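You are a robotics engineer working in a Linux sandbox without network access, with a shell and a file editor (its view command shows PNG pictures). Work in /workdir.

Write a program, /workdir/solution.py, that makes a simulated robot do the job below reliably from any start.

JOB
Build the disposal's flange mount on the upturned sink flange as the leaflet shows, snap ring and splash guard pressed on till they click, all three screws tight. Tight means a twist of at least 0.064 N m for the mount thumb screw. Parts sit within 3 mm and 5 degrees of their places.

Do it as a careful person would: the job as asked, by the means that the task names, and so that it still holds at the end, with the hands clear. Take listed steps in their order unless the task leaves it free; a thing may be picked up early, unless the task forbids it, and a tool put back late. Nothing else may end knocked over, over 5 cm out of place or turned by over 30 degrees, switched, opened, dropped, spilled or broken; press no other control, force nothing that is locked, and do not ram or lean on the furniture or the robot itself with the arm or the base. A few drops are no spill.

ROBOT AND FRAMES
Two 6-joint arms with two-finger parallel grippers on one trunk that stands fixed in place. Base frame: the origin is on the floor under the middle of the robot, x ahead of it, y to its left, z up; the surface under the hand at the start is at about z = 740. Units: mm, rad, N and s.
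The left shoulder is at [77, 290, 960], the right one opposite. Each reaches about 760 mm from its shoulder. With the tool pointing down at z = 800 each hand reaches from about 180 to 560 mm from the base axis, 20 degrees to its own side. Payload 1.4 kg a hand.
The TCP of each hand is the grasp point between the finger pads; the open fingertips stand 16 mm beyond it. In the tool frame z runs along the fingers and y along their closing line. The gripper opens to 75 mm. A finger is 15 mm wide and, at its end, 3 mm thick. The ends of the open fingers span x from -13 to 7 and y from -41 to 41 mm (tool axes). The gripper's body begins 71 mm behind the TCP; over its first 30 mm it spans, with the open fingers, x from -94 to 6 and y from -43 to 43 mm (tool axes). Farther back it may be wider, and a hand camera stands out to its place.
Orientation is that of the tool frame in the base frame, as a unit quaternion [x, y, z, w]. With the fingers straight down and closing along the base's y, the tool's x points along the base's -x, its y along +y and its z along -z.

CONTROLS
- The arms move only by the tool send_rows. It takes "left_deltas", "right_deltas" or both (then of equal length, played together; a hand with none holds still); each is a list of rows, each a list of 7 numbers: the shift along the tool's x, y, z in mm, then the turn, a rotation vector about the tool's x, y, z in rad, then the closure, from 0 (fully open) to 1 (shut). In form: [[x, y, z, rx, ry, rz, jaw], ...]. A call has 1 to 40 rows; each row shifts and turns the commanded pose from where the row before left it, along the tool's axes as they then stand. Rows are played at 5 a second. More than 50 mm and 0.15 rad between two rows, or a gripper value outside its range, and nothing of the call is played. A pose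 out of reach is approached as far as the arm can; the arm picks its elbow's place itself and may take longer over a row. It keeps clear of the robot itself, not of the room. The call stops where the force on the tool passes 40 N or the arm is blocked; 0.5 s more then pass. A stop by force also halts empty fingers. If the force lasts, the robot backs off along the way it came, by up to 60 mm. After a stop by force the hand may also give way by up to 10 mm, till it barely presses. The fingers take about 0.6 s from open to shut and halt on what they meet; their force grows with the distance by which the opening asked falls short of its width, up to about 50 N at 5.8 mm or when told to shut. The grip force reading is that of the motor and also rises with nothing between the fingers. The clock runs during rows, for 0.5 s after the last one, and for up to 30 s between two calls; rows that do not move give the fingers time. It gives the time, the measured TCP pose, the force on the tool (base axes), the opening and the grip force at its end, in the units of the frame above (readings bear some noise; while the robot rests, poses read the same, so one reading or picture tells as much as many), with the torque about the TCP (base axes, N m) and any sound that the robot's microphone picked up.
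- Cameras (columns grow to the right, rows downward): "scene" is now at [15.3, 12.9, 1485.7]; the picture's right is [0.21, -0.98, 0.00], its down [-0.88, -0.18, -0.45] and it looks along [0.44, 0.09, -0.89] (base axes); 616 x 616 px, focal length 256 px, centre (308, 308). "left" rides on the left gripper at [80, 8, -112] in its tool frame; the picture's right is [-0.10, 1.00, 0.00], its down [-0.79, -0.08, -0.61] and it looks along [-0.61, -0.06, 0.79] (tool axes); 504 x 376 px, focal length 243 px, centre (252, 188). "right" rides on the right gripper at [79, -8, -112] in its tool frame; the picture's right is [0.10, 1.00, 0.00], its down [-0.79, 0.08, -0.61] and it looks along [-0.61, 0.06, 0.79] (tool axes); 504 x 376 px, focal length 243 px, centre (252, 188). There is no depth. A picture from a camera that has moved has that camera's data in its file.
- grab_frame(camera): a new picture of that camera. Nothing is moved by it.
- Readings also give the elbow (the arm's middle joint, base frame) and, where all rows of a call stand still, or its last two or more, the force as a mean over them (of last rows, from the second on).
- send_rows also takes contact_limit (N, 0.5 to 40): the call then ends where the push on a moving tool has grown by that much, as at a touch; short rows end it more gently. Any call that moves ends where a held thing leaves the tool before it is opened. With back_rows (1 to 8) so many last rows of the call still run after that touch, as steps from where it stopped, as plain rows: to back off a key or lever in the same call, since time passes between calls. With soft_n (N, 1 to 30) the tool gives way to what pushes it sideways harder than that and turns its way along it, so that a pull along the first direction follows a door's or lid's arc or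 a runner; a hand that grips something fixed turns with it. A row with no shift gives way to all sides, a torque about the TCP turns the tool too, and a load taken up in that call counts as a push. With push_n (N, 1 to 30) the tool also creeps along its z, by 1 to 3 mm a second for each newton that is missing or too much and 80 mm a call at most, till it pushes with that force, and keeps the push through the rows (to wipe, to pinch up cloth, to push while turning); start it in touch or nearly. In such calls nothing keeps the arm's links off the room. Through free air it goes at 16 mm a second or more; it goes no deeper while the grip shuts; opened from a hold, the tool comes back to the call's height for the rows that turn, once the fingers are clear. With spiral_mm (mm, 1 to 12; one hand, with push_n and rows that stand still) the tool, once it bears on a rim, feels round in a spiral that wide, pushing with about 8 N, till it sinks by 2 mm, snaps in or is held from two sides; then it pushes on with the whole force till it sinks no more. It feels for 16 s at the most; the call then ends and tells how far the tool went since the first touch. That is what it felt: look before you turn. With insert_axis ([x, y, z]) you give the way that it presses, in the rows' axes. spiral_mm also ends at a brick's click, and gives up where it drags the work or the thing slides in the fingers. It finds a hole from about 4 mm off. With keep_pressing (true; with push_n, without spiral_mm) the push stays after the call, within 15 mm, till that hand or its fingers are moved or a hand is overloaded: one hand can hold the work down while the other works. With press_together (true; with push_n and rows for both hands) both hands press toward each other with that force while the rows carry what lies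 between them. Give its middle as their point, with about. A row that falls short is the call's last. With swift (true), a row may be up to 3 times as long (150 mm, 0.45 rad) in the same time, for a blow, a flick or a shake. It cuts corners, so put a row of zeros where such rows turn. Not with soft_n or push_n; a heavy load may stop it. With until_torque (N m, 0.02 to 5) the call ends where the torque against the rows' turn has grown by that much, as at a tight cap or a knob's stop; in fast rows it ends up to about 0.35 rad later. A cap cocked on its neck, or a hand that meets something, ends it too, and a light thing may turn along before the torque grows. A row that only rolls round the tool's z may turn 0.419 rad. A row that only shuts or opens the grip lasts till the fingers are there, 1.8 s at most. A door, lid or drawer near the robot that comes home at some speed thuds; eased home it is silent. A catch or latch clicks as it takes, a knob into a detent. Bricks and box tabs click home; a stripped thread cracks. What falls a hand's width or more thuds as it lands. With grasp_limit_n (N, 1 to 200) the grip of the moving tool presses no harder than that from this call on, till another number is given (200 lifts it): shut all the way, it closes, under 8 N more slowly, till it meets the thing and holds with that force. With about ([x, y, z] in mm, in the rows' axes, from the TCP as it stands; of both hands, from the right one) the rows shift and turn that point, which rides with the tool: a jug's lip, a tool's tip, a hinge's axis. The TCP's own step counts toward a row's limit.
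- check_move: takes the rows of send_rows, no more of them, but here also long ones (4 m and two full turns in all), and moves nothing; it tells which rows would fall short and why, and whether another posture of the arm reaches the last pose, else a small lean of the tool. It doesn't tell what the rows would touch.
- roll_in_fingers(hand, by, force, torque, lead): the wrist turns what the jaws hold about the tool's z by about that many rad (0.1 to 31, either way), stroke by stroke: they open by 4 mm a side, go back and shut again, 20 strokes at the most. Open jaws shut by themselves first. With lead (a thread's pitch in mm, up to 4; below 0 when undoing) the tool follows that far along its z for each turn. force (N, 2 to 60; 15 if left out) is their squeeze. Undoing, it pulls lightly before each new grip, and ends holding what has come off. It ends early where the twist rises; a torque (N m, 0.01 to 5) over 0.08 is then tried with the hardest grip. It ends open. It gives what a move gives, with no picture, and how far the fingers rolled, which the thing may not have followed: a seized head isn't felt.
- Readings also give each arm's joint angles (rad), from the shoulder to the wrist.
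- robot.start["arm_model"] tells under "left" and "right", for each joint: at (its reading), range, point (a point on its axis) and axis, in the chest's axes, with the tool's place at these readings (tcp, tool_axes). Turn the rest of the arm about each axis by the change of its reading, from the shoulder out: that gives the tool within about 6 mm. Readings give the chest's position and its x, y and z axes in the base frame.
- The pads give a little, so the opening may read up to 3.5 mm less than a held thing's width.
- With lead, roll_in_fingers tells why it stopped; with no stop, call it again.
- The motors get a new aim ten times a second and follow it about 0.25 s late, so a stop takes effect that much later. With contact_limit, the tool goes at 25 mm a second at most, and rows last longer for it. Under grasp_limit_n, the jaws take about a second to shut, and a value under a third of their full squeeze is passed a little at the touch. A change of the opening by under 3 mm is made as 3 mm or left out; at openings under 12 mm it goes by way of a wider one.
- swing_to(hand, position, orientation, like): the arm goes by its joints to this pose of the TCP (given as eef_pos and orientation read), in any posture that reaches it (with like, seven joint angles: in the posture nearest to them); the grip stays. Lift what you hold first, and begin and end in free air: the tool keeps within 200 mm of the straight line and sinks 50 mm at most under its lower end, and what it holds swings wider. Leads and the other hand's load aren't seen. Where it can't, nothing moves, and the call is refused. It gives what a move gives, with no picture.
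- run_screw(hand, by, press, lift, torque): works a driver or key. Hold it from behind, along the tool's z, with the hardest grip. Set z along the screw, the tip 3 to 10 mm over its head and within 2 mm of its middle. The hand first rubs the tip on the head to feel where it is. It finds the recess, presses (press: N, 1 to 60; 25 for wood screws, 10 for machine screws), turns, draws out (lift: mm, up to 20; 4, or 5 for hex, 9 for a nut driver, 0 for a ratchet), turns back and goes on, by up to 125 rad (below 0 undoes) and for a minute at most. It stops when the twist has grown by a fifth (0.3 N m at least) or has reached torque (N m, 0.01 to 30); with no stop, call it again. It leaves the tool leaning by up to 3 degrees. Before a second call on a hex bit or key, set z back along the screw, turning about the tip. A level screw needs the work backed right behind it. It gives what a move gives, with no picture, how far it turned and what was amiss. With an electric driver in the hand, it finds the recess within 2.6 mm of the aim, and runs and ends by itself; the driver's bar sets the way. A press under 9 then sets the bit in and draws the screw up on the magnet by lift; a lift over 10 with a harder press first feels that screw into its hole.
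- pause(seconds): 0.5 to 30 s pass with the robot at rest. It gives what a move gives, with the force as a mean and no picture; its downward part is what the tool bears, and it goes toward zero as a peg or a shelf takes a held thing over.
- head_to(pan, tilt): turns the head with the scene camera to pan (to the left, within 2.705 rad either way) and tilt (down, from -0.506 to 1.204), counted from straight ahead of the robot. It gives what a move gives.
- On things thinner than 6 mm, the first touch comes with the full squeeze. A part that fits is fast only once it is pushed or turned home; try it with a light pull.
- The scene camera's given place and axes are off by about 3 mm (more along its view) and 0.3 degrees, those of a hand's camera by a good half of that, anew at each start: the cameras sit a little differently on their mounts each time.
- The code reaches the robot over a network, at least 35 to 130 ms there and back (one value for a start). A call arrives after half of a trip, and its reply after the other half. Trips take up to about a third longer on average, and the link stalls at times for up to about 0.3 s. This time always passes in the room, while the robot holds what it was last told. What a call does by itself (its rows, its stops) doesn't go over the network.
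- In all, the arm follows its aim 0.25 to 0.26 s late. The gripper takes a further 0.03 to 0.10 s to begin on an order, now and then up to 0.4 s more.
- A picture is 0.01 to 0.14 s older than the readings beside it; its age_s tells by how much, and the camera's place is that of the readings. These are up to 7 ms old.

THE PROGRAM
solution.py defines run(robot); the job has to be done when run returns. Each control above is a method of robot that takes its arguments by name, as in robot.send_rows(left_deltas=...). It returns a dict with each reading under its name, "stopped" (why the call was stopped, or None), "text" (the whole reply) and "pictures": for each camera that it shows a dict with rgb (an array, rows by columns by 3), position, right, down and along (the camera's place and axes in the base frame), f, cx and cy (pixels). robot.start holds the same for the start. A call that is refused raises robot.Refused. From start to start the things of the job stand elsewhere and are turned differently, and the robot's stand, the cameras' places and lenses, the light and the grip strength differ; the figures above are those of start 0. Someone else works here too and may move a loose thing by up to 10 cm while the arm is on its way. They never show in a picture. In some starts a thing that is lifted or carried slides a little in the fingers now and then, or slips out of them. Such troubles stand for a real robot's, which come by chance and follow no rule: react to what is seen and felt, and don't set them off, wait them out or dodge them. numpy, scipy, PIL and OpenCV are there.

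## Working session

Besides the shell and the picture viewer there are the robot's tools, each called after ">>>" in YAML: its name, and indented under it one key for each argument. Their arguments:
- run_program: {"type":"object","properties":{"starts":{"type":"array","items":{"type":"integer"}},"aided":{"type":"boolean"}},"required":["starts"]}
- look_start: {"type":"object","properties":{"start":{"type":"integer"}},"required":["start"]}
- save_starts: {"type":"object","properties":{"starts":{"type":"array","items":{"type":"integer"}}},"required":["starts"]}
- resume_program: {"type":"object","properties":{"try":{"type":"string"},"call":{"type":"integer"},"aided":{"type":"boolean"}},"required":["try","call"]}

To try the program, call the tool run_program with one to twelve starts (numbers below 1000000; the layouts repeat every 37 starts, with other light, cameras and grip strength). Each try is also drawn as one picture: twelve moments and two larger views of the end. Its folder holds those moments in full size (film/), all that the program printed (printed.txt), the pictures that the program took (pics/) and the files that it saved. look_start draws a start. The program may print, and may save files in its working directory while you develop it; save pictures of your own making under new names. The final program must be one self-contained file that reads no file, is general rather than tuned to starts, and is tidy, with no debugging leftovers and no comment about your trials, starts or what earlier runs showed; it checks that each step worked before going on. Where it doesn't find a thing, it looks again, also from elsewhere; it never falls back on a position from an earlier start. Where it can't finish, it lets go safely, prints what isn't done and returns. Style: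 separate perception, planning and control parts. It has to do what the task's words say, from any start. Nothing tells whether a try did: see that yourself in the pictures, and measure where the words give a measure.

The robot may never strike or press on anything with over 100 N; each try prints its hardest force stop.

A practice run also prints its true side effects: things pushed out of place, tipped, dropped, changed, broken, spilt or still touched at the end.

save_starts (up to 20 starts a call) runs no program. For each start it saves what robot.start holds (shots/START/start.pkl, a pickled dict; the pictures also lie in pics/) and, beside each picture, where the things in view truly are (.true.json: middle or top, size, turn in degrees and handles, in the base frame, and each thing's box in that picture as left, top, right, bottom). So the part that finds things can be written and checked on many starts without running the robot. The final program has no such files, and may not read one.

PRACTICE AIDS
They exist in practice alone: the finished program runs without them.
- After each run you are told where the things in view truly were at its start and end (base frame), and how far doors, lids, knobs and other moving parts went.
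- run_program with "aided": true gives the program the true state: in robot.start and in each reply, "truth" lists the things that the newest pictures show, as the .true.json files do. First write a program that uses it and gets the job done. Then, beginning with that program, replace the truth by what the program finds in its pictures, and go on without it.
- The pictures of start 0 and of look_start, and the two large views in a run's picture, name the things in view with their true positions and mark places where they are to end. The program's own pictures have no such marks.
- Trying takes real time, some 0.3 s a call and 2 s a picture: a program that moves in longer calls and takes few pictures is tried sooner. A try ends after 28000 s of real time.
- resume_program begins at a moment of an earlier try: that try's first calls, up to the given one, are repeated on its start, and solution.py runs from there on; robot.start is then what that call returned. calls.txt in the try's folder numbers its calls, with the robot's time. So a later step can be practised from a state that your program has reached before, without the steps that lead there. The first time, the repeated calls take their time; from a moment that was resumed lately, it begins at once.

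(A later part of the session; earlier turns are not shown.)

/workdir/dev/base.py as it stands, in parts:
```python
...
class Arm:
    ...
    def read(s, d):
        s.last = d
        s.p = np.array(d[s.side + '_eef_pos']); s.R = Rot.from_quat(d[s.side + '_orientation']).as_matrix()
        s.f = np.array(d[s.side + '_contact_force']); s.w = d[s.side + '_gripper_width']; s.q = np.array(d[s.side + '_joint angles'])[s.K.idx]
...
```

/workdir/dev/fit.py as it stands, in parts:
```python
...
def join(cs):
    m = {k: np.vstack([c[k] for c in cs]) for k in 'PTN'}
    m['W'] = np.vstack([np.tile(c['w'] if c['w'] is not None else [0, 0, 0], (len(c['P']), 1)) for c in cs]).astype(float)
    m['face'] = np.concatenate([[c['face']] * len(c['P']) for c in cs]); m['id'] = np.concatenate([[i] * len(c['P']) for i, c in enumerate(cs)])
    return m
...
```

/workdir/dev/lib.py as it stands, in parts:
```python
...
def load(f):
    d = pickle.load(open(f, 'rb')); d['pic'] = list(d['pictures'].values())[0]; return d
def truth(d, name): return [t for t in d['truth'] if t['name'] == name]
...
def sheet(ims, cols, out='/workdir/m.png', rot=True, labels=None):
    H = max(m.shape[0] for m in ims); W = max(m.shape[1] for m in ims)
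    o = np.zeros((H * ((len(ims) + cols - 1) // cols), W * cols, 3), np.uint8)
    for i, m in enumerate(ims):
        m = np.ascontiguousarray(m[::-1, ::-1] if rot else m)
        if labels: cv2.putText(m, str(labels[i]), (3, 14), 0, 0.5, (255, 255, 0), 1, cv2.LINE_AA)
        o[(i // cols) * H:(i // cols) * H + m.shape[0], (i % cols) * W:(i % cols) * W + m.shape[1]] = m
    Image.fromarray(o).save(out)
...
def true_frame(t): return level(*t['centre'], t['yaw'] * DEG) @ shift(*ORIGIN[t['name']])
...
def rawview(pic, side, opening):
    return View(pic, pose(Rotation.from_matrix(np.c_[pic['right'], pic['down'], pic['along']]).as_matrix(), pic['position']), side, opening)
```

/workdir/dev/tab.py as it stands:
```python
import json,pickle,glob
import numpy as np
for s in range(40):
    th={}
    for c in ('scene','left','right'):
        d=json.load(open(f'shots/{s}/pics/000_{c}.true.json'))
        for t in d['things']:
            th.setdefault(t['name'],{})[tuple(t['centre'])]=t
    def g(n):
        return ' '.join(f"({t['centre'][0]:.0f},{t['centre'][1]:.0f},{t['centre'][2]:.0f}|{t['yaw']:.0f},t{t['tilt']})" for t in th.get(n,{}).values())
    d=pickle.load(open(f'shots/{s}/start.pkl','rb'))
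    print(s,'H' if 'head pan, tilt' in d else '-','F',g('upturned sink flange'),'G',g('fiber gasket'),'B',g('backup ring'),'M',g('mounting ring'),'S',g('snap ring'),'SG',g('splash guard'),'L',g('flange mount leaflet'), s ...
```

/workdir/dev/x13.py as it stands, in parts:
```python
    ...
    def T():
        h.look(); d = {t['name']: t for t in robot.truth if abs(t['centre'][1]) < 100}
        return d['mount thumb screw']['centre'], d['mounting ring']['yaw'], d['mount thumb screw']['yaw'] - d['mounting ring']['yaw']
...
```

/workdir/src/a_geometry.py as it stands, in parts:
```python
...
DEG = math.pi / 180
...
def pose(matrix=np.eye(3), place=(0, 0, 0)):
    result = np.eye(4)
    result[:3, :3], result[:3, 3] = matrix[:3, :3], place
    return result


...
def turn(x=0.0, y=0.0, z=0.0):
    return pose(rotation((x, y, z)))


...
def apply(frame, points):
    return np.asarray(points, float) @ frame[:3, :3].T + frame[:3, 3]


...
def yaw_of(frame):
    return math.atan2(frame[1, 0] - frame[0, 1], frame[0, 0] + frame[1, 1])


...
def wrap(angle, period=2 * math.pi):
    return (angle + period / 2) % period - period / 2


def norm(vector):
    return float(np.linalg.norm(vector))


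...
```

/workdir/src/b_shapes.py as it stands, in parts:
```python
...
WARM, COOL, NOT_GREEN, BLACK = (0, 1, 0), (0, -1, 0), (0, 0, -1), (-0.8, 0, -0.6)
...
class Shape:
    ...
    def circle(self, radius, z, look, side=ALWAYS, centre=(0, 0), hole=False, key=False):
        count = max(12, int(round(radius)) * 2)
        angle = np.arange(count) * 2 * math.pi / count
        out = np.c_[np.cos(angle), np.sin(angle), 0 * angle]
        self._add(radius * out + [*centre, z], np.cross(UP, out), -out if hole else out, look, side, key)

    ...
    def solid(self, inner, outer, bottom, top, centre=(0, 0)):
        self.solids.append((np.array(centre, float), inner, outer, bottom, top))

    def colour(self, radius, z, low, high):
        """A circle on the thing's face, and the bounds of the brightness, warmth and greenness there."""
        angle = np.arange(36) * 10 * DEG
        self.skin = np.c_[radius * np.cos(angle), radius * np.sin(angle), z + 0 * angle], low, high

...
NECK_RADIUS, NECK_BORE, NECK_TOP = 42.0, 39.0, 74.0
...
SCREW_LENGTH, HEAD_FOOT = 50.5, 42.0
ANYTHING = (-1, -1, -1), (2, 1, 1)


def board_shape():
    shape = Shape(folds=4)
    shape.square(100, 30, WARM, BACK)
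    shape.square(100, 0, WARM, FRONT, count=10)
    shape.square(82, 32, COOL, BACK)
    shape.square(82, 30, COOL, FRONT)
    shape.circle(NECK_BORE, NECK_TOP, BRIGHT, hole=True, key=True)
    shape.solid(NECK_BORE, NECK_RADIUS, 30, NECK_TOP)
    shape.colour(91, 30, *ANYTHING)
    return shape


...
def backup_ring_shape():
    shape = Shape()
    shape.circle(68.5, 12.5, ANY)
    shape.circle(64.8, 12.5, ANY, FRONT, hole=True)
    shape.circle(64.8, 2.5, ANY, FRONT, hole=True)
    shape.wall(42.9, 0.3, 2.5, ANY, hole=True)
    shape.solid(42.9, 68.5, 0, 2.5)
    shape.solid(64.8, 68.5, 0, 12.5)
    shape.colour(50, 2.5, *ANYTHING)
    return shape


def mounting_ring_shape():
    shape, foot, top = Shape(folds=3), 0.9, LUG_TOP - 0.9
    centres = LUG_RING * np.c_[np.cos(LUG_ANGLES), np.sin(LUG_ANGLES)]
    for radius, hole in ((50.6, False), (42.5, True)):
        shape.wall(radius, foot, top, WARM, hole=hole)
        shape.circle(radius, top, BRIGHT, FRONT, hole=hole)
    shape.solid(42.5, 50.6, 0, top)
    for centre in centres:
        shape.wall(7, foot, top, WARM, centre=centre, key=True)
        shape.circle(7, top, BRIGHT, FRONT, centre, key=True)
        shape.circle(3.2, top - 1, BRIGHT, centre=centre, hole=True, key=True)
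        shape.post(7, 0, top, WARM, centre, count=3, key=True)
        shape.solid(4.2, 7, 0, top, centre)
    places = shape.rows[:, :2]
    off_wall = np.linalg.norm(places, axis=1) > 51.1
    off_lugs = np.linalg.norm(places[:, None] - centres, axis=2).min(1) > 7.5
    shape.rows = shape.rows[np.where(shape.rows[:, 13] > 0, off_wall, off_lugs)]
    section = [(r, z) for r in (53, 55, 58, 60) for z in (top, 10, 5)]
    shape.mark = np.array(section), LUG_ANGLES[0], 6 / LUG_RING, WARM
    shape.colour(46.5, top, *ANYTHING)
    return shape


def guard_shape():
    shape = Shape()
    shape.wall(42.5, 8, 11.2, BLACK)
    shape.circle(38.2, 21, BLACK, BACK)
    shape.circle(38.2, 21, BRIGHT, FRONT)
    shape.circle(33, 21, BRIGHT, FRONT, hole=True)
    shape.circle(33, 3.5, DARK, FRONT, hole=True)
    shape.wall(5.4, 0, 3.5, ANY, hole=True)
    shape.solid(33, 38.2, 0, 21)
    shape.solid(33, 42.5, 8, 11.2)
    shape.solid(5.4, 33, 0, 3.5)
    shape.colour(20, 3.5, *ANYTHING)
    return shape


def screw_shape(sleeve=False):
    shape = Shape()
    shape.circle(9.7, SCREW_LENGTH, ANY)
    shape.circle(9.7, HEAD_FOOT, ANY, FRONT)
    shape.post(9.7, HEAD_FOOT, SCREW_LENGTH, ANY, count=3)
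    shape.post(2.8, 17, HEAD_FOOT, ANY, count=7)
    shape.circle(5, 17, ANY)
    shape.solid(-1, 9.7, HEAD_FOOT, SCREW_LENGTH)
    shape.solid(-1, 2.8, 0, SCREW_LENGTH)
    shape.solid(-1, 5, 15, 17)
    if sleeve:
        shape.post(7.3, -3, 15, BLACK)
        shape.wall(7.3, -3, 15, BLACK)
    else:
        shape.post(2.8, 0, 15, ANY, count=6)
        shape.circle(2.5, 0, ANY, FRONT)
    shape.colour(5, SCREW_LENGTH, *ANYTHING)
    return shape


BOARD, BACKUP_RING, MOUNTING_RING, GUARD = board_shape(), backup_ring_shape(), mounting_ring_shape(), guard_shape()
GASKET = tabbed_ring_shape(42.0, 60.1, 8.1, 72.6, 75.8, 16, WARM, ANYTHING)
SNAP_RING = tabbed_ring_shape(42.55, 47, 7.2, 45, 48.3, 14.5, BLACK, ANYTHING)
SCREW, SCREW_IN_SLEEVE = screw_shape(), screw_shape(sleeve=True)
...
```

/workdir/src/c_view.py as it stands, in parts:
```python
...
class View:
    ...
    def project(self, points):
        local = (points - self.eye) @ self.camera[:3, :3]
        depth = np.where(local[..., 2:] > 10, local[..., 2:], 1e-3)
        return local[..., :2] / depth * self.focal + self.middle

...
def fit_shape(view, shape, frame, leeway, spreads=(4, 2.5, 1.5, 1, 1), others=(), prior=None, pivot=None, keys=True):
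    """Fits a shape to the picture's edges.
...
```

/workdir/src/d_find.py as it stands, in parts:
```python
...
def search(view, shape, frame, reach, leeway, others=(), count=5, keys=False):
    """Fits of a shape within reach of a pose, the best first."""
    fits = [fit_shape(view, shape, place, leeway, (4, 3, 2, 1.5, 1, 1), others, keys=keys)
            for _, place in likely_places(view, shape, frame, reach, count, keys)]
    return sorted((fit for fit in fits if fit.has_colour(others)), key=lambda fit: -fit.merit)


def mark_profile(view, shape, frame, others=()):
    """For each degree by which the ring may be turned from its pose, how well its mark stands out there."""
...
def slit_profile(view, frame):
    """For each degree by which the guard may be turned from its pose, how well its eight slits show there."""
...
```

View /workdir/m.png

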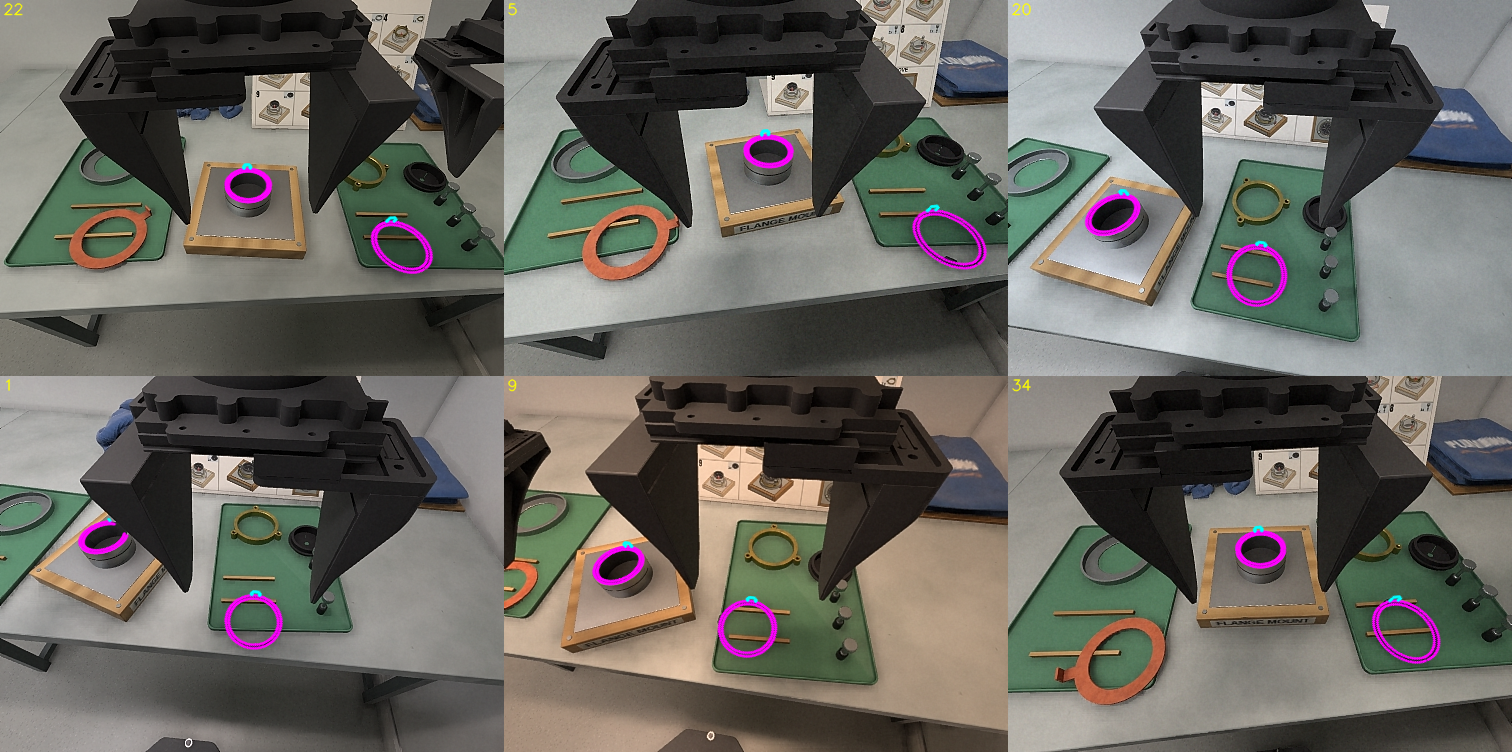

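```bash
cd /workdir; grep -h "heard" runs/*/out.txt | cut -c1-330 | sort | uniq | head -8; grep -ho "\] .*" runs/*/out.txt | grep -i "stop\|grew\|left the\|blocked\|reach" | cut -c1-260 | sed 's/[0-9.]\+/#/g' | sort | uniq -c | sort -rn | head -12; python3 - <<'E'
import pickle
d=pickle.load(open('runs/009_start7/gasket00.pkl','rb')); print(d.keys())
d=pickle.load(open('shots/0/start.pkl','rb')); print(d.keys()); print(d['text'][-600:])
E
python3 dev/tab.py | cut -c1-190 | head -37
```

```text
   [314 t=423 send_rows {'push_n': 30}] None ['heard: snap']
   [329 t=440 send_rows {}] None ['heard: snap']
   [468 t=741 send_rows {}] None ['heard: pop']
     44 ] None ['stops so far: #']
     10 ] the jaws are shut, and hold nothing ['fingers rolled: #', 'strokes: #', 'stopped: the jaws are shut, and hold nothing']
      4 ] stopped in row # (left hand): the held thing left the tool; the commanded pose is now the measured one ['stopped in row # (left hand): the held thing left the tool; the commanded pose is now the measured one']
      2 ] stopped in row # (right hand): the force on the tool changed by as much as was asked; the commanded pose now lies on the row's line, as far along as the tool got ["stopped in row # (right hand): the force on the tool changed by as much as was asked; the comm
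      2 ] stopped in row # (left hand): the arm was blocked (hand on something outside); the commanded pose is now the measured one ['stops so far: #', 'stopped in row # (left hand): the arm was blocked (hand on something outside); the commanded pose is now the measur
      1 ] stopped in row # (left hand): the torque grew by the amount asked; the commanded pose is now the measured one ['stopped in row # (left hand): the torque grew by the amount asked; the commanded pose is now the measured one']
      1 ] stopped in row # (left hand): the arm was blocked (hand on something outside); the commanded pose is now the measured one
      1 ] None ['right hand out of reach, approached as far as the arm can: row # (row #: the arm would meet the other arm; short by # mm and # rad)']
      1 ] None ['right hand out of reach, approached as far as the arm can: row # (row #: the arm would meet the other arm; short by # mm and # rad)', 'the right forearm leant on something, up to # N']
dict_keys(['stopped', 'text', 'taken', 'truth', 'pictures', 'side', 'p', 'R', 'q', 'cp', 'cR', 'w', 'nlog'])
dict_keys(['stopped', 'text', 'clock', 'left_eef_pos', 'left_orientation', 'left_contact_force', 'left_wrist_torque', 'left_gripper_width', 'left_gripper_force', 'left_joint angles', 'left_elbow', 'right_eef_pos', 'right_orientation', 'right_contact_force', 'right_wrist_torque', 'right_gripper_width', 'right_gripper_force', 'right_joint angles', 'right_elbow', 'chest position', 'chest axes', 'head pan, tilt', 'pictures', 'arm_model'])
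2]
left_gripper_width: 75.0
left_gripper_force: 0.0
left_joint angles: [0.517, 0.223, 0.0, 1.614, 1.299, 1.578, 0.51]
left_elbow: [128.1, 261.0, 1217.0]
right_eef_pos: [302.4, -142.2, 969.7]
right_orientation: [-0.002, 1.0, 0.001, 0.004]
right_contact_force: [0.0, -0.3, 0.7]
right_wrist_torque: [0.01, -0.03, 0.01]
right_gripper_width: 75.0
right_gripper_force: 0.0
right_joint angles: [0.504, 0.204, 0.0, 1.641, 1.292, 1.573, 0.501]
right_elbow: [124.1, -264.0, 1219.1]
chest position: [0.0, 0.1, 960.1]
chest axes: [[1.0, 0.0, 0.0], [0.0, 1.0, 0.0], [0.0, 0.0, 1.0]]
head pan, tilt: [0.208, 1.107]
0 H F (357,88,777|88,t0) G (331,405,760|-179,t0) B (519,377,750|134,t0) M (458,-165,752|-93,t0) S (252,-92,759|-2,t1) SG (405,-276,754|-93,t0) L (691,-159,873|-94,t0) 
1 - F (487,87,777|-18,t0) G (428,448,760|65,t1) B (593,361,750|-93,t0) M (619,-180,752|-85,t0) S (381,-192,759|139,t1) SG (579,-297,754|-85,t0) L  
2 - F (443,87,777|-94,t0) G (330,392,759|-82,t1) B (548,295,750|178,t0) M (491,-196,752|-159,t0) S (282,-196,759|107,t1) SG (458,-324,754|-99,t0) L  
3 H F (359,30,777|-161,t0) G (305,402,760|63,t1) B (491,358,750|175,t0) M (459,-203,752|-87,t0) S (285,-197,759|-87,t0) SG (416,-318,754|-87,t0) L (715,-199,873|-92,t0) 
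4 - F (331,98,777|88,t0) G (276,384,759|102,t1) B (506,404,750|-171,t0) M (466,-202,752|-93,t0) S (325,-150,759|74,t1) SG (412,-313,754|-93,t0) L (753,-149,873|-93,t0) 
5 H F (489,-24,777|-83,t0) G (387,193,759|-73,t1) B (585,311,750|108,t0) M (578,-277,752|-95,t0) S (332,-276,759|143,t1) SG (520,-385,754|-95,t0) L  
6 - F (460,88,777|-92,t0) G (373,348,760|4,t0) B (546,396,750|-100,t0) M (510,-177,752|-91,t0) S (277,-112,757|-77,t11) SG (459,-289,754|-91,t0) L  
7 - F (368,29,777|-78,t0) G (227,335,760|81,t1) B (439,296,750|-92,t0) M (462,-207,752|-89,t0) S (329,-178,756|177,t5) SG (416,-321,754|-89,t0) L  
8 H F (497,111,777|0,t0) G (358,436,759|175,t6) B (575,332,750|78,t0) M (558,-139,752|5,t0) S (335,-128,759|-69,t1) SG (503,-272,754|-97,t0) L  
9 H F (421,85,777|-65,t0) G (375,335,758|162,t5) B (576,401,750|-73,t0) M (550,-164,752|-87,t0) S (367,-138,759|86,t1) SG (508,-280,754|-87,t0) L  
10 - F (543,88,777|-104,t0) G (451,363,760|-31,t0) B (647,368,750|152,t0) M (612,-190,752|-93,t0) S (367,-123,756|-175,t11) SG (557,-301,754|-93,t0) L  
11 H F (419,36,777|177,t0) G (366,274,760|-134,t1) B (578,341,750|-179,t0) M (576,-241,752|-92,t0) S (416,-177,759|-113,t1) SG (524,-353,754|-92,t0) L  
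12 H F (465,19,777|-83,t0) G (341,238,760|-87,t1) B (519,287,750|-76,t0) M (517,-249,752|-90,t0) S (381,-235,758|-20,t8) SG (468,-362,754|-90,t0) L  
13 - F (526,33,777|-86,t0) G (413,302,760|-79,t0) B (613,328,750|-134,t0) M (629,-228,752|-93,t0) S (497,-171,759|153,t1) SG (576,-339,754|-93,t0) L  
14 - F (484,56,777|-94,t0) G (360,385,760|-14,t1) B (557,365,750|-19,t0) M (563,-219,752|-92,t0) S (319,-140,755|151,t9) SG (510,-331,754|-92,t0) L  
15 - F (423,87,777|92,t0) G (316,293,760|-36,t1) B (523,362,750|-89,t0) M (512,-152,752|-39,t0) S (280,-186,758|78,t8) SG (470,-294,754|-95,t0) L  
16 - F (340,-23,777|-170,t0) G (291,198,760|67,t1) B (492,268,750|-85,t0) M (464,-269,752|-87,t0) S (220,-261,759|26,t1) SG (421,-384,754|-87,t0) L (726,-265,873|-94,t0) 
17 H F (432,2,777|-84,t0) G (298,297,760|144,t0) B (485,312,750|-16,t0) M (511,-235,752|-85,t0) S (333,-190,759|174,t1) SG (472,-352,754|-85,t0) L  
18 - F (361,96,777|-100,t0) G (265,358,760|-164,t1) B (476,364,750|-73,t0) M (475,-171,752|-93,t0) S (319,-107,759|15,t1) SG (420,-282,754|-93,t0) L  
19 - F (473,-34,777|83,t0) G (408,210,760|39,t1) B (586,263,750|-89,t0) M (536,-263,752|-178,t0) S (327,-255,759|-84,t1) SG (506,-392,754|-96,t0) L  
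20 H F (387,75,777|-6,t0) G (295,429,759|-77,t1) B (505,353,750|-97,t0) M (495,-142,752|-57,t0) S (345,-164,758|77,t8) SG (478,-277,754|-93,t0) L  
21 - F (408,28,777|-163,t0) G (319,379,760|-141,t1) B (517,299,750|0,t0) M (488,-216,752|-160,t0) S (305,-244,757|169,t7) SG (455,-347,754|-88,t0) L  
22 - F (444,77,777|-6,t0) G (394,312,758|-46,t5) B (582,371,750|-76,t0) M (543,-178,752|-58,t0) S (349,-184,759|29,t1) SG (509,-314,754|-93,t0) L  
23 - F (421,88,777|-78,t0) G (438,358,760|102,t0) B (595,334,750|4,t0) M (571,-142,752|-88,t0) S (340,-125,759|38,t1) SG (526,-256,754|-88,t0) L  
24 - F (445,88,777|-92,t0) G (388,319,758|-144,t6) B (600,371,750|177,t0) M (600,-173,752|-87,t0) S (457,-135,759|-23,t1) SG (558,-289,754|-87,t0) L  
25 - F (402,94,777|103,t0) G (321,349,760|27,t0) B (503,363,750|-89,t0) M (523,-200,752|-97,t0) S (350,-146,759|-1,t0) SG (460,-306,754|-97,t0) L  
26 H F (390,103,777|-95,t0) G (310,367,760|-94,t0) B (468,364,750|-94,t0) M (463,-159,752|-87,t0) S (228,-187,759|-31,t1) SG (421,-274,754|-87,t0) L (720,-164,873|-92,t0) 
27 - F (413,91,777|-86,t0) G (326,456,760|-66,t1) B (492,358,750|-94,t0) M (457,-204,752|-94,t0) S (275,-211,756|10,t6) SG (401,-313,754|-94,t0) L (716,-146,873|-87,t0) 
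28 - F (465,97,777|-86,t0) G (351,341,760|-93,t1) B (563,403,750|49,t0) M (565,-155,752|-92,t0) S (320,-114,759|-159,t1) SG (512,-266,754|-92,t0) L  
29 - F (317,77,777|81,t0) G (294,376,760|123,t0) B (464,344,750|-94,t0) M (469,-166,752|-91,t0) S (232,-185,759|-97,t1) SG (419,-278,754|-91,t0) L  
30 - F (377,92,777|-15,t0) G (334,359,760|99,t1) B (550,404,750|165,t0) M (482,-130,752|-177,t0) S (276,-116,759|35,t1) SG (447,-266,754|-90,t0) L (735,-159,873|-93,t0) 
31 - F (465,90,777|100,t0) G (329,430,759|24,t1) B (513,349,750|-91,t0) M (516,-153,752|-17,t0) S (269,-140,758|171,t13) SG (467,-287,754|-85,t0) L (765,-156,873|-103,t0) 
32 H F (460,30,777|-90,t0) G (318,391,760|49,t1) B (517,317,750|-92,t0) M (510,-208,752|-89,t0) S (262,-119,754|-36,t8) SG (463,-322,754|-89,t0) L  
33 - F (375,73,777|168,t0) G (358,425,760|7,t1) B (556,328,750|151,t0) M (511,-179,752|-91,t0) S (276,-145,759|-133,t1) SG (461,-291,754|-91,t0) L  
34 - F (456,28,777|-94,t0) G (324,248,760|105,t1) B (530,296,750|-95,t0) M (518,-190,752|-92,t0) S (323,-177,757|17,t6) SG (465,-301,754|-92,t0) L  
35 - F (369,77,777|-72,t0) G (351,439,759|122,t1) B (519,316,750|-4,t0) M (525,-161,752|-91,t0) S (341,-171,758|5,t8) SG (475,-273,754|-91,t0) L  
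36 - F (384,33,777|166,t0) G (273,306,760|3,t1) B (486,317,750|-85,t0) M (475,-256,752|-97,t0) S (273,-260,756|156,t5) SG (414,-363,754|-97,t0) L  
```

```bash
cd /workdir; cut -c1-260 runs/032_start7/out.txt | head -60
```

```text
   settle 0 miss [-1.39 -0.36 -0.56] f [0.7 0.6 1.1]
   settle 1 miss [-0.37  1.65 -1.07] f [-1.2  0.5  0.5]
   settle 2 miss [-0.29  0.38 -2.37] f [-0.6  1.3 -0.8]
   settle 3 miss [ 1.51 -1.43  0.4 ] f [-0.3 -0.6  0.4]
   settle 4 miss [0.11 0.45 1.13] f [ 0.6 -0.6  0.5]
0 t 557.9 open 19.0 19.0 grip 9.6 e0 [0.11 0.34 0.16] err [-1.3  -1.51 -0.21  0.  ] f [ 1.8 -1.2  0.7] tq [-0.03, 0.05, 0.03] dq [ -0.15 -11.46  10.74  -5.58   8.15 -10.93]
   back miss [-2.34 -2.16 -2.82] fix [1.87 1.72 2.25]
     [([375.0, 29.0, 788.0], -79.0, 0), ([349.0, -26.0, 812.0], 32.0, 0)]
1 t 571.4 open 19.1 19.0 grip 9.3 e0 [-3.15 -1.52 -3.86] err [ 1.02  1.1  -3.95  0.01] f [ 1.2 -1.2 -0.1] tq [-0.1, 0.0, 0.01] dq [  2.87 -25.27  13.36  -4.25  11.54  -9.39]
   back miss [-0.84  1.56 -1.21] fix [2.54 0.48 3.22]
     [([375.0, 30.0, 788.0], -80.0, 0), ([349.0, -25.0, 812.0], -173.0, 0)]
2 t 585.1 open 18.7 18.7 grip 10.4 e0 [-0.64  1.46 -1.01] err [-0.58 -0.25 -1.08  0.01] f [ 1.  -0.6 -0.1] tq [-0.02, 0.0, 0.05] dq [ -1.26 -18.43  11.84  -5.8   13.13  -9.7 ]
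   back miss [-0.25 -0.24 -1.1 ] fix [2.74 0.67 4.1 ]
     [([375.0, 30.0, 788.0], -80.0, 0), ([349.0, -25.0, 811.0], -18.0, 0)]
3 t 599.9 open 18.6 18.6 grip 11.4 e0 [-0.25  0.07 -1.59] err [-0.17 -0.13 -1.81  0.01] f [ 1.  -1.2  0.7] tq [-0.12, 0.0, 0.03] dq [  0.02 -23.2   15.35  -7.18  14.18 -10.31]
   back miss [ 0.65 -0.54 -0.72] fix [2.22 1.1  4.68]
     [([375.0, 30.0, 788.0], -79.0, 0), ([350.0, -25.0, 811.0], 134.0, 0)]
4 t 614.9 open 18.7 18.7 grip 11.1 e0 [ 0.25  0.17 -0.31] err [ 1.32  0.71 -0.5   0.01] f [ 0.1 -0.8  1.2] tq [0.02, 0.11, 0.04] dq [  3.88 -18.53  11.36  -3.58  13.9   -4.59]
   back miss [ 0.05 -0.02 -0.96] fix [2.18 1.11 5.45]
     [([375.0, 30.0, 788.0], -79.0, 0), ([350.0, -25.0, 810.0], -74.0, 0)]
5 t 629.8 open 18.8 18.7 grip 10.1 e0 [ 0.34  0.4  -0.72] err [ 0.12 -0.   -0.94  0.01] f [ 0.8 -1.1  1.4] tq [0.02, 0.04, 0.02] dq [  0.32 -20.95  12.04  -3.5   13.12 -10.06]
   back miss [ 1.34 -0.3  -0.28] fix [1.11 1.35 5.67]
     [([375.0, 30.0, 788.0], -79.0, 0), ([350.0, -25.0, 809.0], 77.0, 0)]
6 t 645.0 open 18.7 18.6 grip 14.8 e0 [0.65 0.08 0.34] err [ 0.61  0.11 -0.05  0.01] f [-0.2 -2.1  1.3] tq [-0.04, 0.05, 0.04] dq [  1.   -18.42  10.68  -2.08  12.06  -9.44]
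   back miss [ 0.65  0.4  -0.1 ] fix [0.59 1.03 5.76]
     [([375.0, 30.0, 788.0], -79.0, 0), ([350.0, -25.0, 809.0], -132.0, 0)]
7 t 657.9 open 18.8 18.7 grip 11.1 e0 [0.25 1.01 0.25] err [-0.27 -0.29 -0.29  0.  ] f [ 1.6 -1.8  1.1] tq [-0.1, 0.06, 0.05] dq [ -0.72 -19.31  11.34  -4.52  13.1   -4.8 ]
   back miss [-1.15  1.3   0.35] fix [ 1.51 -0.    5.48]
     [([375.0, 30.0, 788.0], -79.0, 0), ([350.0, -25.0, 808.0], 18.0, 0)]
8 t 672.4 open 19.0 18.8 grip 9.8 e0 [-1.05  1.1   0.13] err [ 1.03  0.02 -0.33  0.01] f [ 0.  -0.2  0.2] tq [-0.1, 0.0, 0.01] dq [  1.48 -25.32  21.97 -12.82  11.55  -6.89]
   back miss [ 0.83 -1.38 -0.45] fix [0.85 1.1  5.84]
     [([375.0, 30.0, 788.0], -79.0, 0), ([350.0, -25.0, 808.0], 169.0, 0)]
9 t 685.8 open 19.0 18.8 grip 12.0 e0 [ 0.54 -0.68 -0.44] err [ 1.4   0.68 -0.71  0.01] f [-0.4 -0.6  0.4] tq [-0.05, 0.0, 0.03] dq [  3.28 -19.35   9.13   0.29  12.06  -5.21]
   back miss [-0.76  0.53 -0.24] fix [1.45 0.68 6.03]
     [([375.0, 30.0, 788.0], -79.0, 0), ([350.0, -25.0, 807.0], -39.0, 0)]
   [469 t=698 send_rows {'until_torque': 0.1}] stopped in row 15 (left hand): the torque grew by the amount asked; the commanded pose is now the measured one ['stopped in row 15 (left hand): the torque grew by the amount asked; the commanded pose is now the me
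10 t 698.4 open 19.0 18.8 grip 9.0 e0 [-0.16  0.55 -0.53] err [-3.07  0.53 -1.18  1.78] f [ 0.1 -1.  -0.1] tq [0.01, 0.01, -0.03] dq [0. 0. 0. 0. 0. 0.]
[([374.0, 30.0, 788.0], -85.0, 0), ([343.0, -22.0, 807.0], -119.0, 0)]
resync [-0.4 -0.2  0.   0.  -0.  -0. ] [-0.6 -0.7  0.3]
   back miss [-0.92  1.27  3.12] fix [ 2.19 -0.34  3.54]
     [([374.0, 30.0, 788.0], -85.0, 0), ([343.0, -23.0, 807.0], -119.0, 0)]
CHECKPOINT stall call 475
force 8 18.8 10.9
   1 yaw -0.9 18.8 tq [0.02, 0.0, 0.01] dq [ -2.82  12.83   7.96 -16.42  -3.01  -5.52]
   2 yaw -1.4 18.8 tq [0.03, 0.03, 0.02] dq [ -2.68  15.26 -13.84 -13.45   9.45 -15.51]
   3 yaw -2.4 18.7 tq [0.01, 0.0, 0.04] dq [ -2.7   19.24 -20.68  -6.45  10.62 -15.16]
   4 yaw -3.9 18.7 tq [-0.02, 0.05, 0.04] dq [ -2.92  11.16  -6.85 -18.95  10.03  -7.67]
   6 yaw -5.5 18.7 tq [-0.01, 0.01, 0.09] dq [ -2.85  15.85 -14.99 -11.53   9.6  -13.95]
   9 yaw -8.5 18.7 tq [-0.06, -0.05, 0.07] dq [ -3.67  13.13 -11.25 -15.22   8.53 -15.08]
   14 yaw -13.5 18.7 tq [-0.01, 0.0, 0.07] dq [ -4.31  13.96 -11.07 -11.85   6.97 -15.93]
   20 yaw -19.4 19.0 tq [0.01, 0.04, 0.11] dq [ -1.77  17.43 -18.96 -13.77   9.93 -14.44]
   30 yaw -29.4 19.0 tq [-0.02, -0.04, 0.05] dq [  5.13   8.58  -5.32 -15.41   9.61 -10.81]
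   45 yaw -44.6 18.7 tq [-0.04, 0.02, 0.05] dq [  7.83   7.44  -3.2  -11.45   6.27 -10.98]
     [([375.0, 28.0, 788.0], -87.0, 0), ([343.0, -23.0, 807.0], -124.0, 0)]
   settle 0 miss [ 1.89 -0.03  8.96] f [1.5 1.4 7.6]
   settle 1 miss [ 2.48 -1.    8.73] f [0.9 1.5 9.6]
   settle 2 miss [ 1.19 -1.31  8.32] f [0.1 1.8 9.4]
     [([375.0, 28.0, 788.0], -87.0, 0), ([343.0, -23.0, 807.0], -123.0, 0)]
force 15 0.0 46.2
   1 yaw -1.4 0.0 tq [0.01, 0.03, 0.04] dq [ -1.9   30.1  -10.52 -13.59   9.44  -2.61]
```

```bash
cd /workdir; python3 - <<'E'
import re
p='src/b_shapes.py'; s=open(p).read()
s=s.replace("ANYTHING = (-1, -1, -1), (2, 1, 1)\n","GREY = (0.42, -0.1, -0.04), (1.0, 0.13, 0.09)\n")
s=s.replace("""    shape.solid(NECK_BORE, NECK_RADIUS, 30, NECK_TOP)
    shape.colour(91, 30, *ANYTHING)
""","""    shape.solid(NECK_BORE, NECK_RADIUS, 30, NECK_TOP)
    shape.solid(-1, 100, 0, 30)
""")
s=s.replace("shape.colour(50, 2.5, *ANYTHING)","shape.colour(50, 2.5, *GREY)")
s=s.replace("shape.colour(46.5, top, *ANYTHING)","shape.colour(46.5, top, (0.4, 0.07, 0.025), (1.0, 0.4, 0.15))")
s=s.replace("shape.colour(20, 3.5, *ANYTHING)","shape.colour(20, 3.5, (0.15, -0.1, -0.07), (0.54, 0.14, 0.04))")
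s=s.replace("shape.colour(5, SCREW_LENGTH, *ANYTHING)","shape.colour(5, SCREW_LENGTH, *GREY)")
s=s.replace("16, WARM, ANYTHING)","16, WARM, ((0.45, 0.17, -0.2), (1.0, 0.5, -0.05)))")
s=s.replace("14.5, BLACK, ANYTHING)","14.5, BLACK, ((0.15, -0.13, -0.07), (0.85, 0.12, 0.12)))")
open(p,'w').write(s)
E
cat > dev/t5.py <<'E'
exec(open('/workdir/dev/lib.py').read())
for run in ('009_start7','009_start17'):
  for n,name,S in (('gasket','fiber gasket',GASKET),('snap','snap ring',SNAP_RING),('mount','mounting ring',MOUNTING_RING),('guard','splash guard',GUARD)):
    out=[]
    for f in sorted(glob.glob(f'runs/{run}/{n}0*.pkl')):
        d=load(f); v=rawview(d['pic'],d['side'],d['w']); T=truth(d,name)
        if not T: continue
        g=true_frame(T[0]); g0=pose(place=g[:3,3])
        fs=search(v,S,g0,60,[10,10,8,.1,.1,.001])
        if not fs: out.append('none'); continue
        fr=fs[0].frame
        if S is GUARD: p=slit_profile(v,fr); per=45
        else: p=mark_profile(v,S,fr); per=360//S.folds
        k=p.argmax(); far=np.abs(wrap((np.arange(360)-k)*DEG,per*DEG))>(10 if S is GUARD else 20)*DEG
        e=wrap(yaw_of(fr)+k*DEG-yaw_of(g),per*DEG)/DEG
        if S is not GUARD:
            f2=fit_shape(v,S,fr@turn(z=k*DEG),[5,5,5,.1,.1,.08],(2.5,1.5,1,1)); e2=wrap(yaw_of(f2.frame)-yaw_of(g),per*DEG)/DEG
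        else: e2=0
        out.append('%.2f d%.0f e%.0f/%.0f %.3f/%.3f'%(fs[0].merit,norm(v.eye-fr[:3,3]),e,e2,p[k],p[far].max()))
    print(run,n); print('   '+'\n   '.join(' | '.join(out[i:i+5]) for i in range(0,len(out),5)))
E
OMP_NUM_THREADS=1 python3 dev/t5.py
```

```text
009_start7 gasket
   0.75 d231 e0/-0 0.296/0.073 | 0.81 d252 e-1/-0 0.287/0.080 | 0.82 d229 e-1/-1 0.315/0.007 | 0.79 d222 e-0/-0 0.379/0.042 | 0.85 d248 e-0/0 0.366/0.106
   0.85 d242 e1/1 0.288/0.110 | 0.80 d217 e0/-0 0.372/0.098 | 0.82 d229 e0/-0 0.364/0.077 | 0.75 d217 e0/0 0.353/0.083 | 0.80 d198 e155/155 0.007/0.002
009_start7 snap
   0.81 d232 e-60/-61 0.042/0.028 | 0.81 d223 e-56/-57 0.034/0.031 | 0.76 d195 e-68/-67 0.073/0.002 | 0.78 d233 e2/2 0.115/0.004 | 0.82 d209 e-68/-68 0.023/0.014
   0.80 d212 e68/73 0.006/0.003 | 0.80 d218 e-85/-84 0.017/0.000 | 0.78 d192 e-73/-75 0.021/0.001 | 0.79 d195 e82/85 0.007/0.000 | 0.81 d197 e69/70 0.021/0.003
009_start7 mount
   0.70 d208 e2/2 0.542/0.000 | 0.67 d209 e2/2 0.306/0.001 | 0.78 d225 e2/2 0.449/-0.000 | 0.38 d202 e1/1 0.108/0.013 | 0.71 d217 e2/2 0.542/0.001
   0.68 d196 e2/2 0.343/0.003 | 0.76 d206 e2/2 0.480/0.001 | 0.68 d200 e1/2 0.237/0.000 | 0.75 d220 e2/2 0.477/-0.000 | 0.63 d200 e2/2 0.357/-0.000
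009_start7 guard
   0.79 d241 e2/0 0.106/0.027 | 0.48 d208 e5/0 0.082/0.031 | 0.81 d228 e2/0 0.219/0.042 | 0.82 d226 e2/0 0.163/0.036 | 0.84 d247 e2/0 0.189/0.055
   0.84 d251 e2/0 0.191/0.044 | 0.85 d242 e2/0 0.194/0.051 | 0.89 d242 e2/0 0.123/0.040 | 0.87 d243 e2/0 0.119/0.043 | 0.75 d234 e1/0 0.039/0.018
009_start17 gasket
   0.76 d223 e0/-1 0.305/0.078 | 0.72 d237 e0/-0 0.255/0.088 | 0.81 d222 e115/112 0.105/0.086 | 0.77 d218 e0/-0 0.298/0.065 | 0.82 d231 e115/119 0.113/0.102
   0.77 d223 e-0/-0 0.289/0.129 | 0.82 d221 e-0/-1 0.276/0.083 | 0.79 d246 e0/-1 0.271/0.070 | 0.85 d233 e-1/-1 0.310/0.105 | 0.76 d216 e0/-0 0.318/0.063
009_start17 snap
   0.59 d220 e-0/-1 0.067/0.014 | 0.82 d239 e-3/-2 0.113/0.043 | 0.87 d213 e-151/-152 0.068/0.015 | 0.48 d201 e-159/-157 0.104/0.030 | 0.86 d231 e-149/-148 0.053/0.031
   0.85 d216 e-152/-151 0.072/0.003 | 0.49 d208 e-152/-152 0.094/0.015 | 0.90 d218 e114/114 0.053/0.030 | 0.64 d215 e110/111 0.051/0.044 | 0.92 d191 e115/113 0.028/0.028
009_start17 mount
   0.44 d212 e-1/-1 0.224/0.000 | 0.80 d208 e0/-1 0.417/0.001 | 0.81 d222 e-1/-1 0.370/0.002 | 0.81 d212 e-2/-1 0.477/0.000 | 0.73 d202 e-1/-1 0.319/0.004
   0.70 d190 e-1/-1 0.296/-0.000 | 0.76 d214 e-1/-0 0.229/0.002 | 0.73 d195 e-1/-1 0.455/0.002 | 0.71 d221 e-2/-1 0.510/0.000 | 0.70 d195 e-2/-2 0.335/0.003
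009_start17 guard
   0.82 d240 e-1/0 0.310/0.036 | 0.57 d245 e-4/0 0.079/0.046 | 0.83 d244 e-2/0 0.317/0.035 | 0.44 d208 e5/0 0.177/0.059 | 0.88 d230 e-1/0 0.365/0.035
   0.88 d253 e-2/0 0.363/0.054 | 0.87 d250 e-3/0 0.381/0.039 | 0.87 d240 e-2/0 0.317/0.041 | 0.93 d241 e-2/0 0.224/0.034 | 0.90 d239 e-2/0 0.205/0.038
```

```bash
cd /workdir; cat > dev/t6.py <<'E'
exec(open('/workdir/dev/lib.py').read())
ims=[]
for run in ('009_start7','009_start17'):
    for f in sorted(glob.glob(f'runs/{run}/snap0*.pkl')):
        d=load(f); v=rawview(d['pic'],d['side'],d['w']); g=true_frame(truth(d,'snap ring')[0])
        fr=search(v,SNAP_RING,pose(place=g[:3,3]),60,[10,10,8,.1,.1,.001])[0].frame
        fr=fr@turn(z=yaw_of(g)-yaw_of(fr)); c=v.project(apply(fr,np.array([[0,0,3.]])))[0]; e=v.project(apply(fr,np.array([[30,0,0.]])))[0]
        M=np.array([[2,0,150-2*c[0]],[0,2,150-2*c[1]]]); im=cv2.warpAffine(d['pic']['rgb'],M,(300,300),flags=cv2.INTER_CUBIC)
        cv2.circle(im,tuple(int(x) for x in 150+2*(e-c)),2,(255,0,0),-1); ims.append(im)
sheet(ims,5,labels=range(20))
E
OMP_NUM_THREADS=1 python3 dev/t6.py
```

```text
(no output)
```

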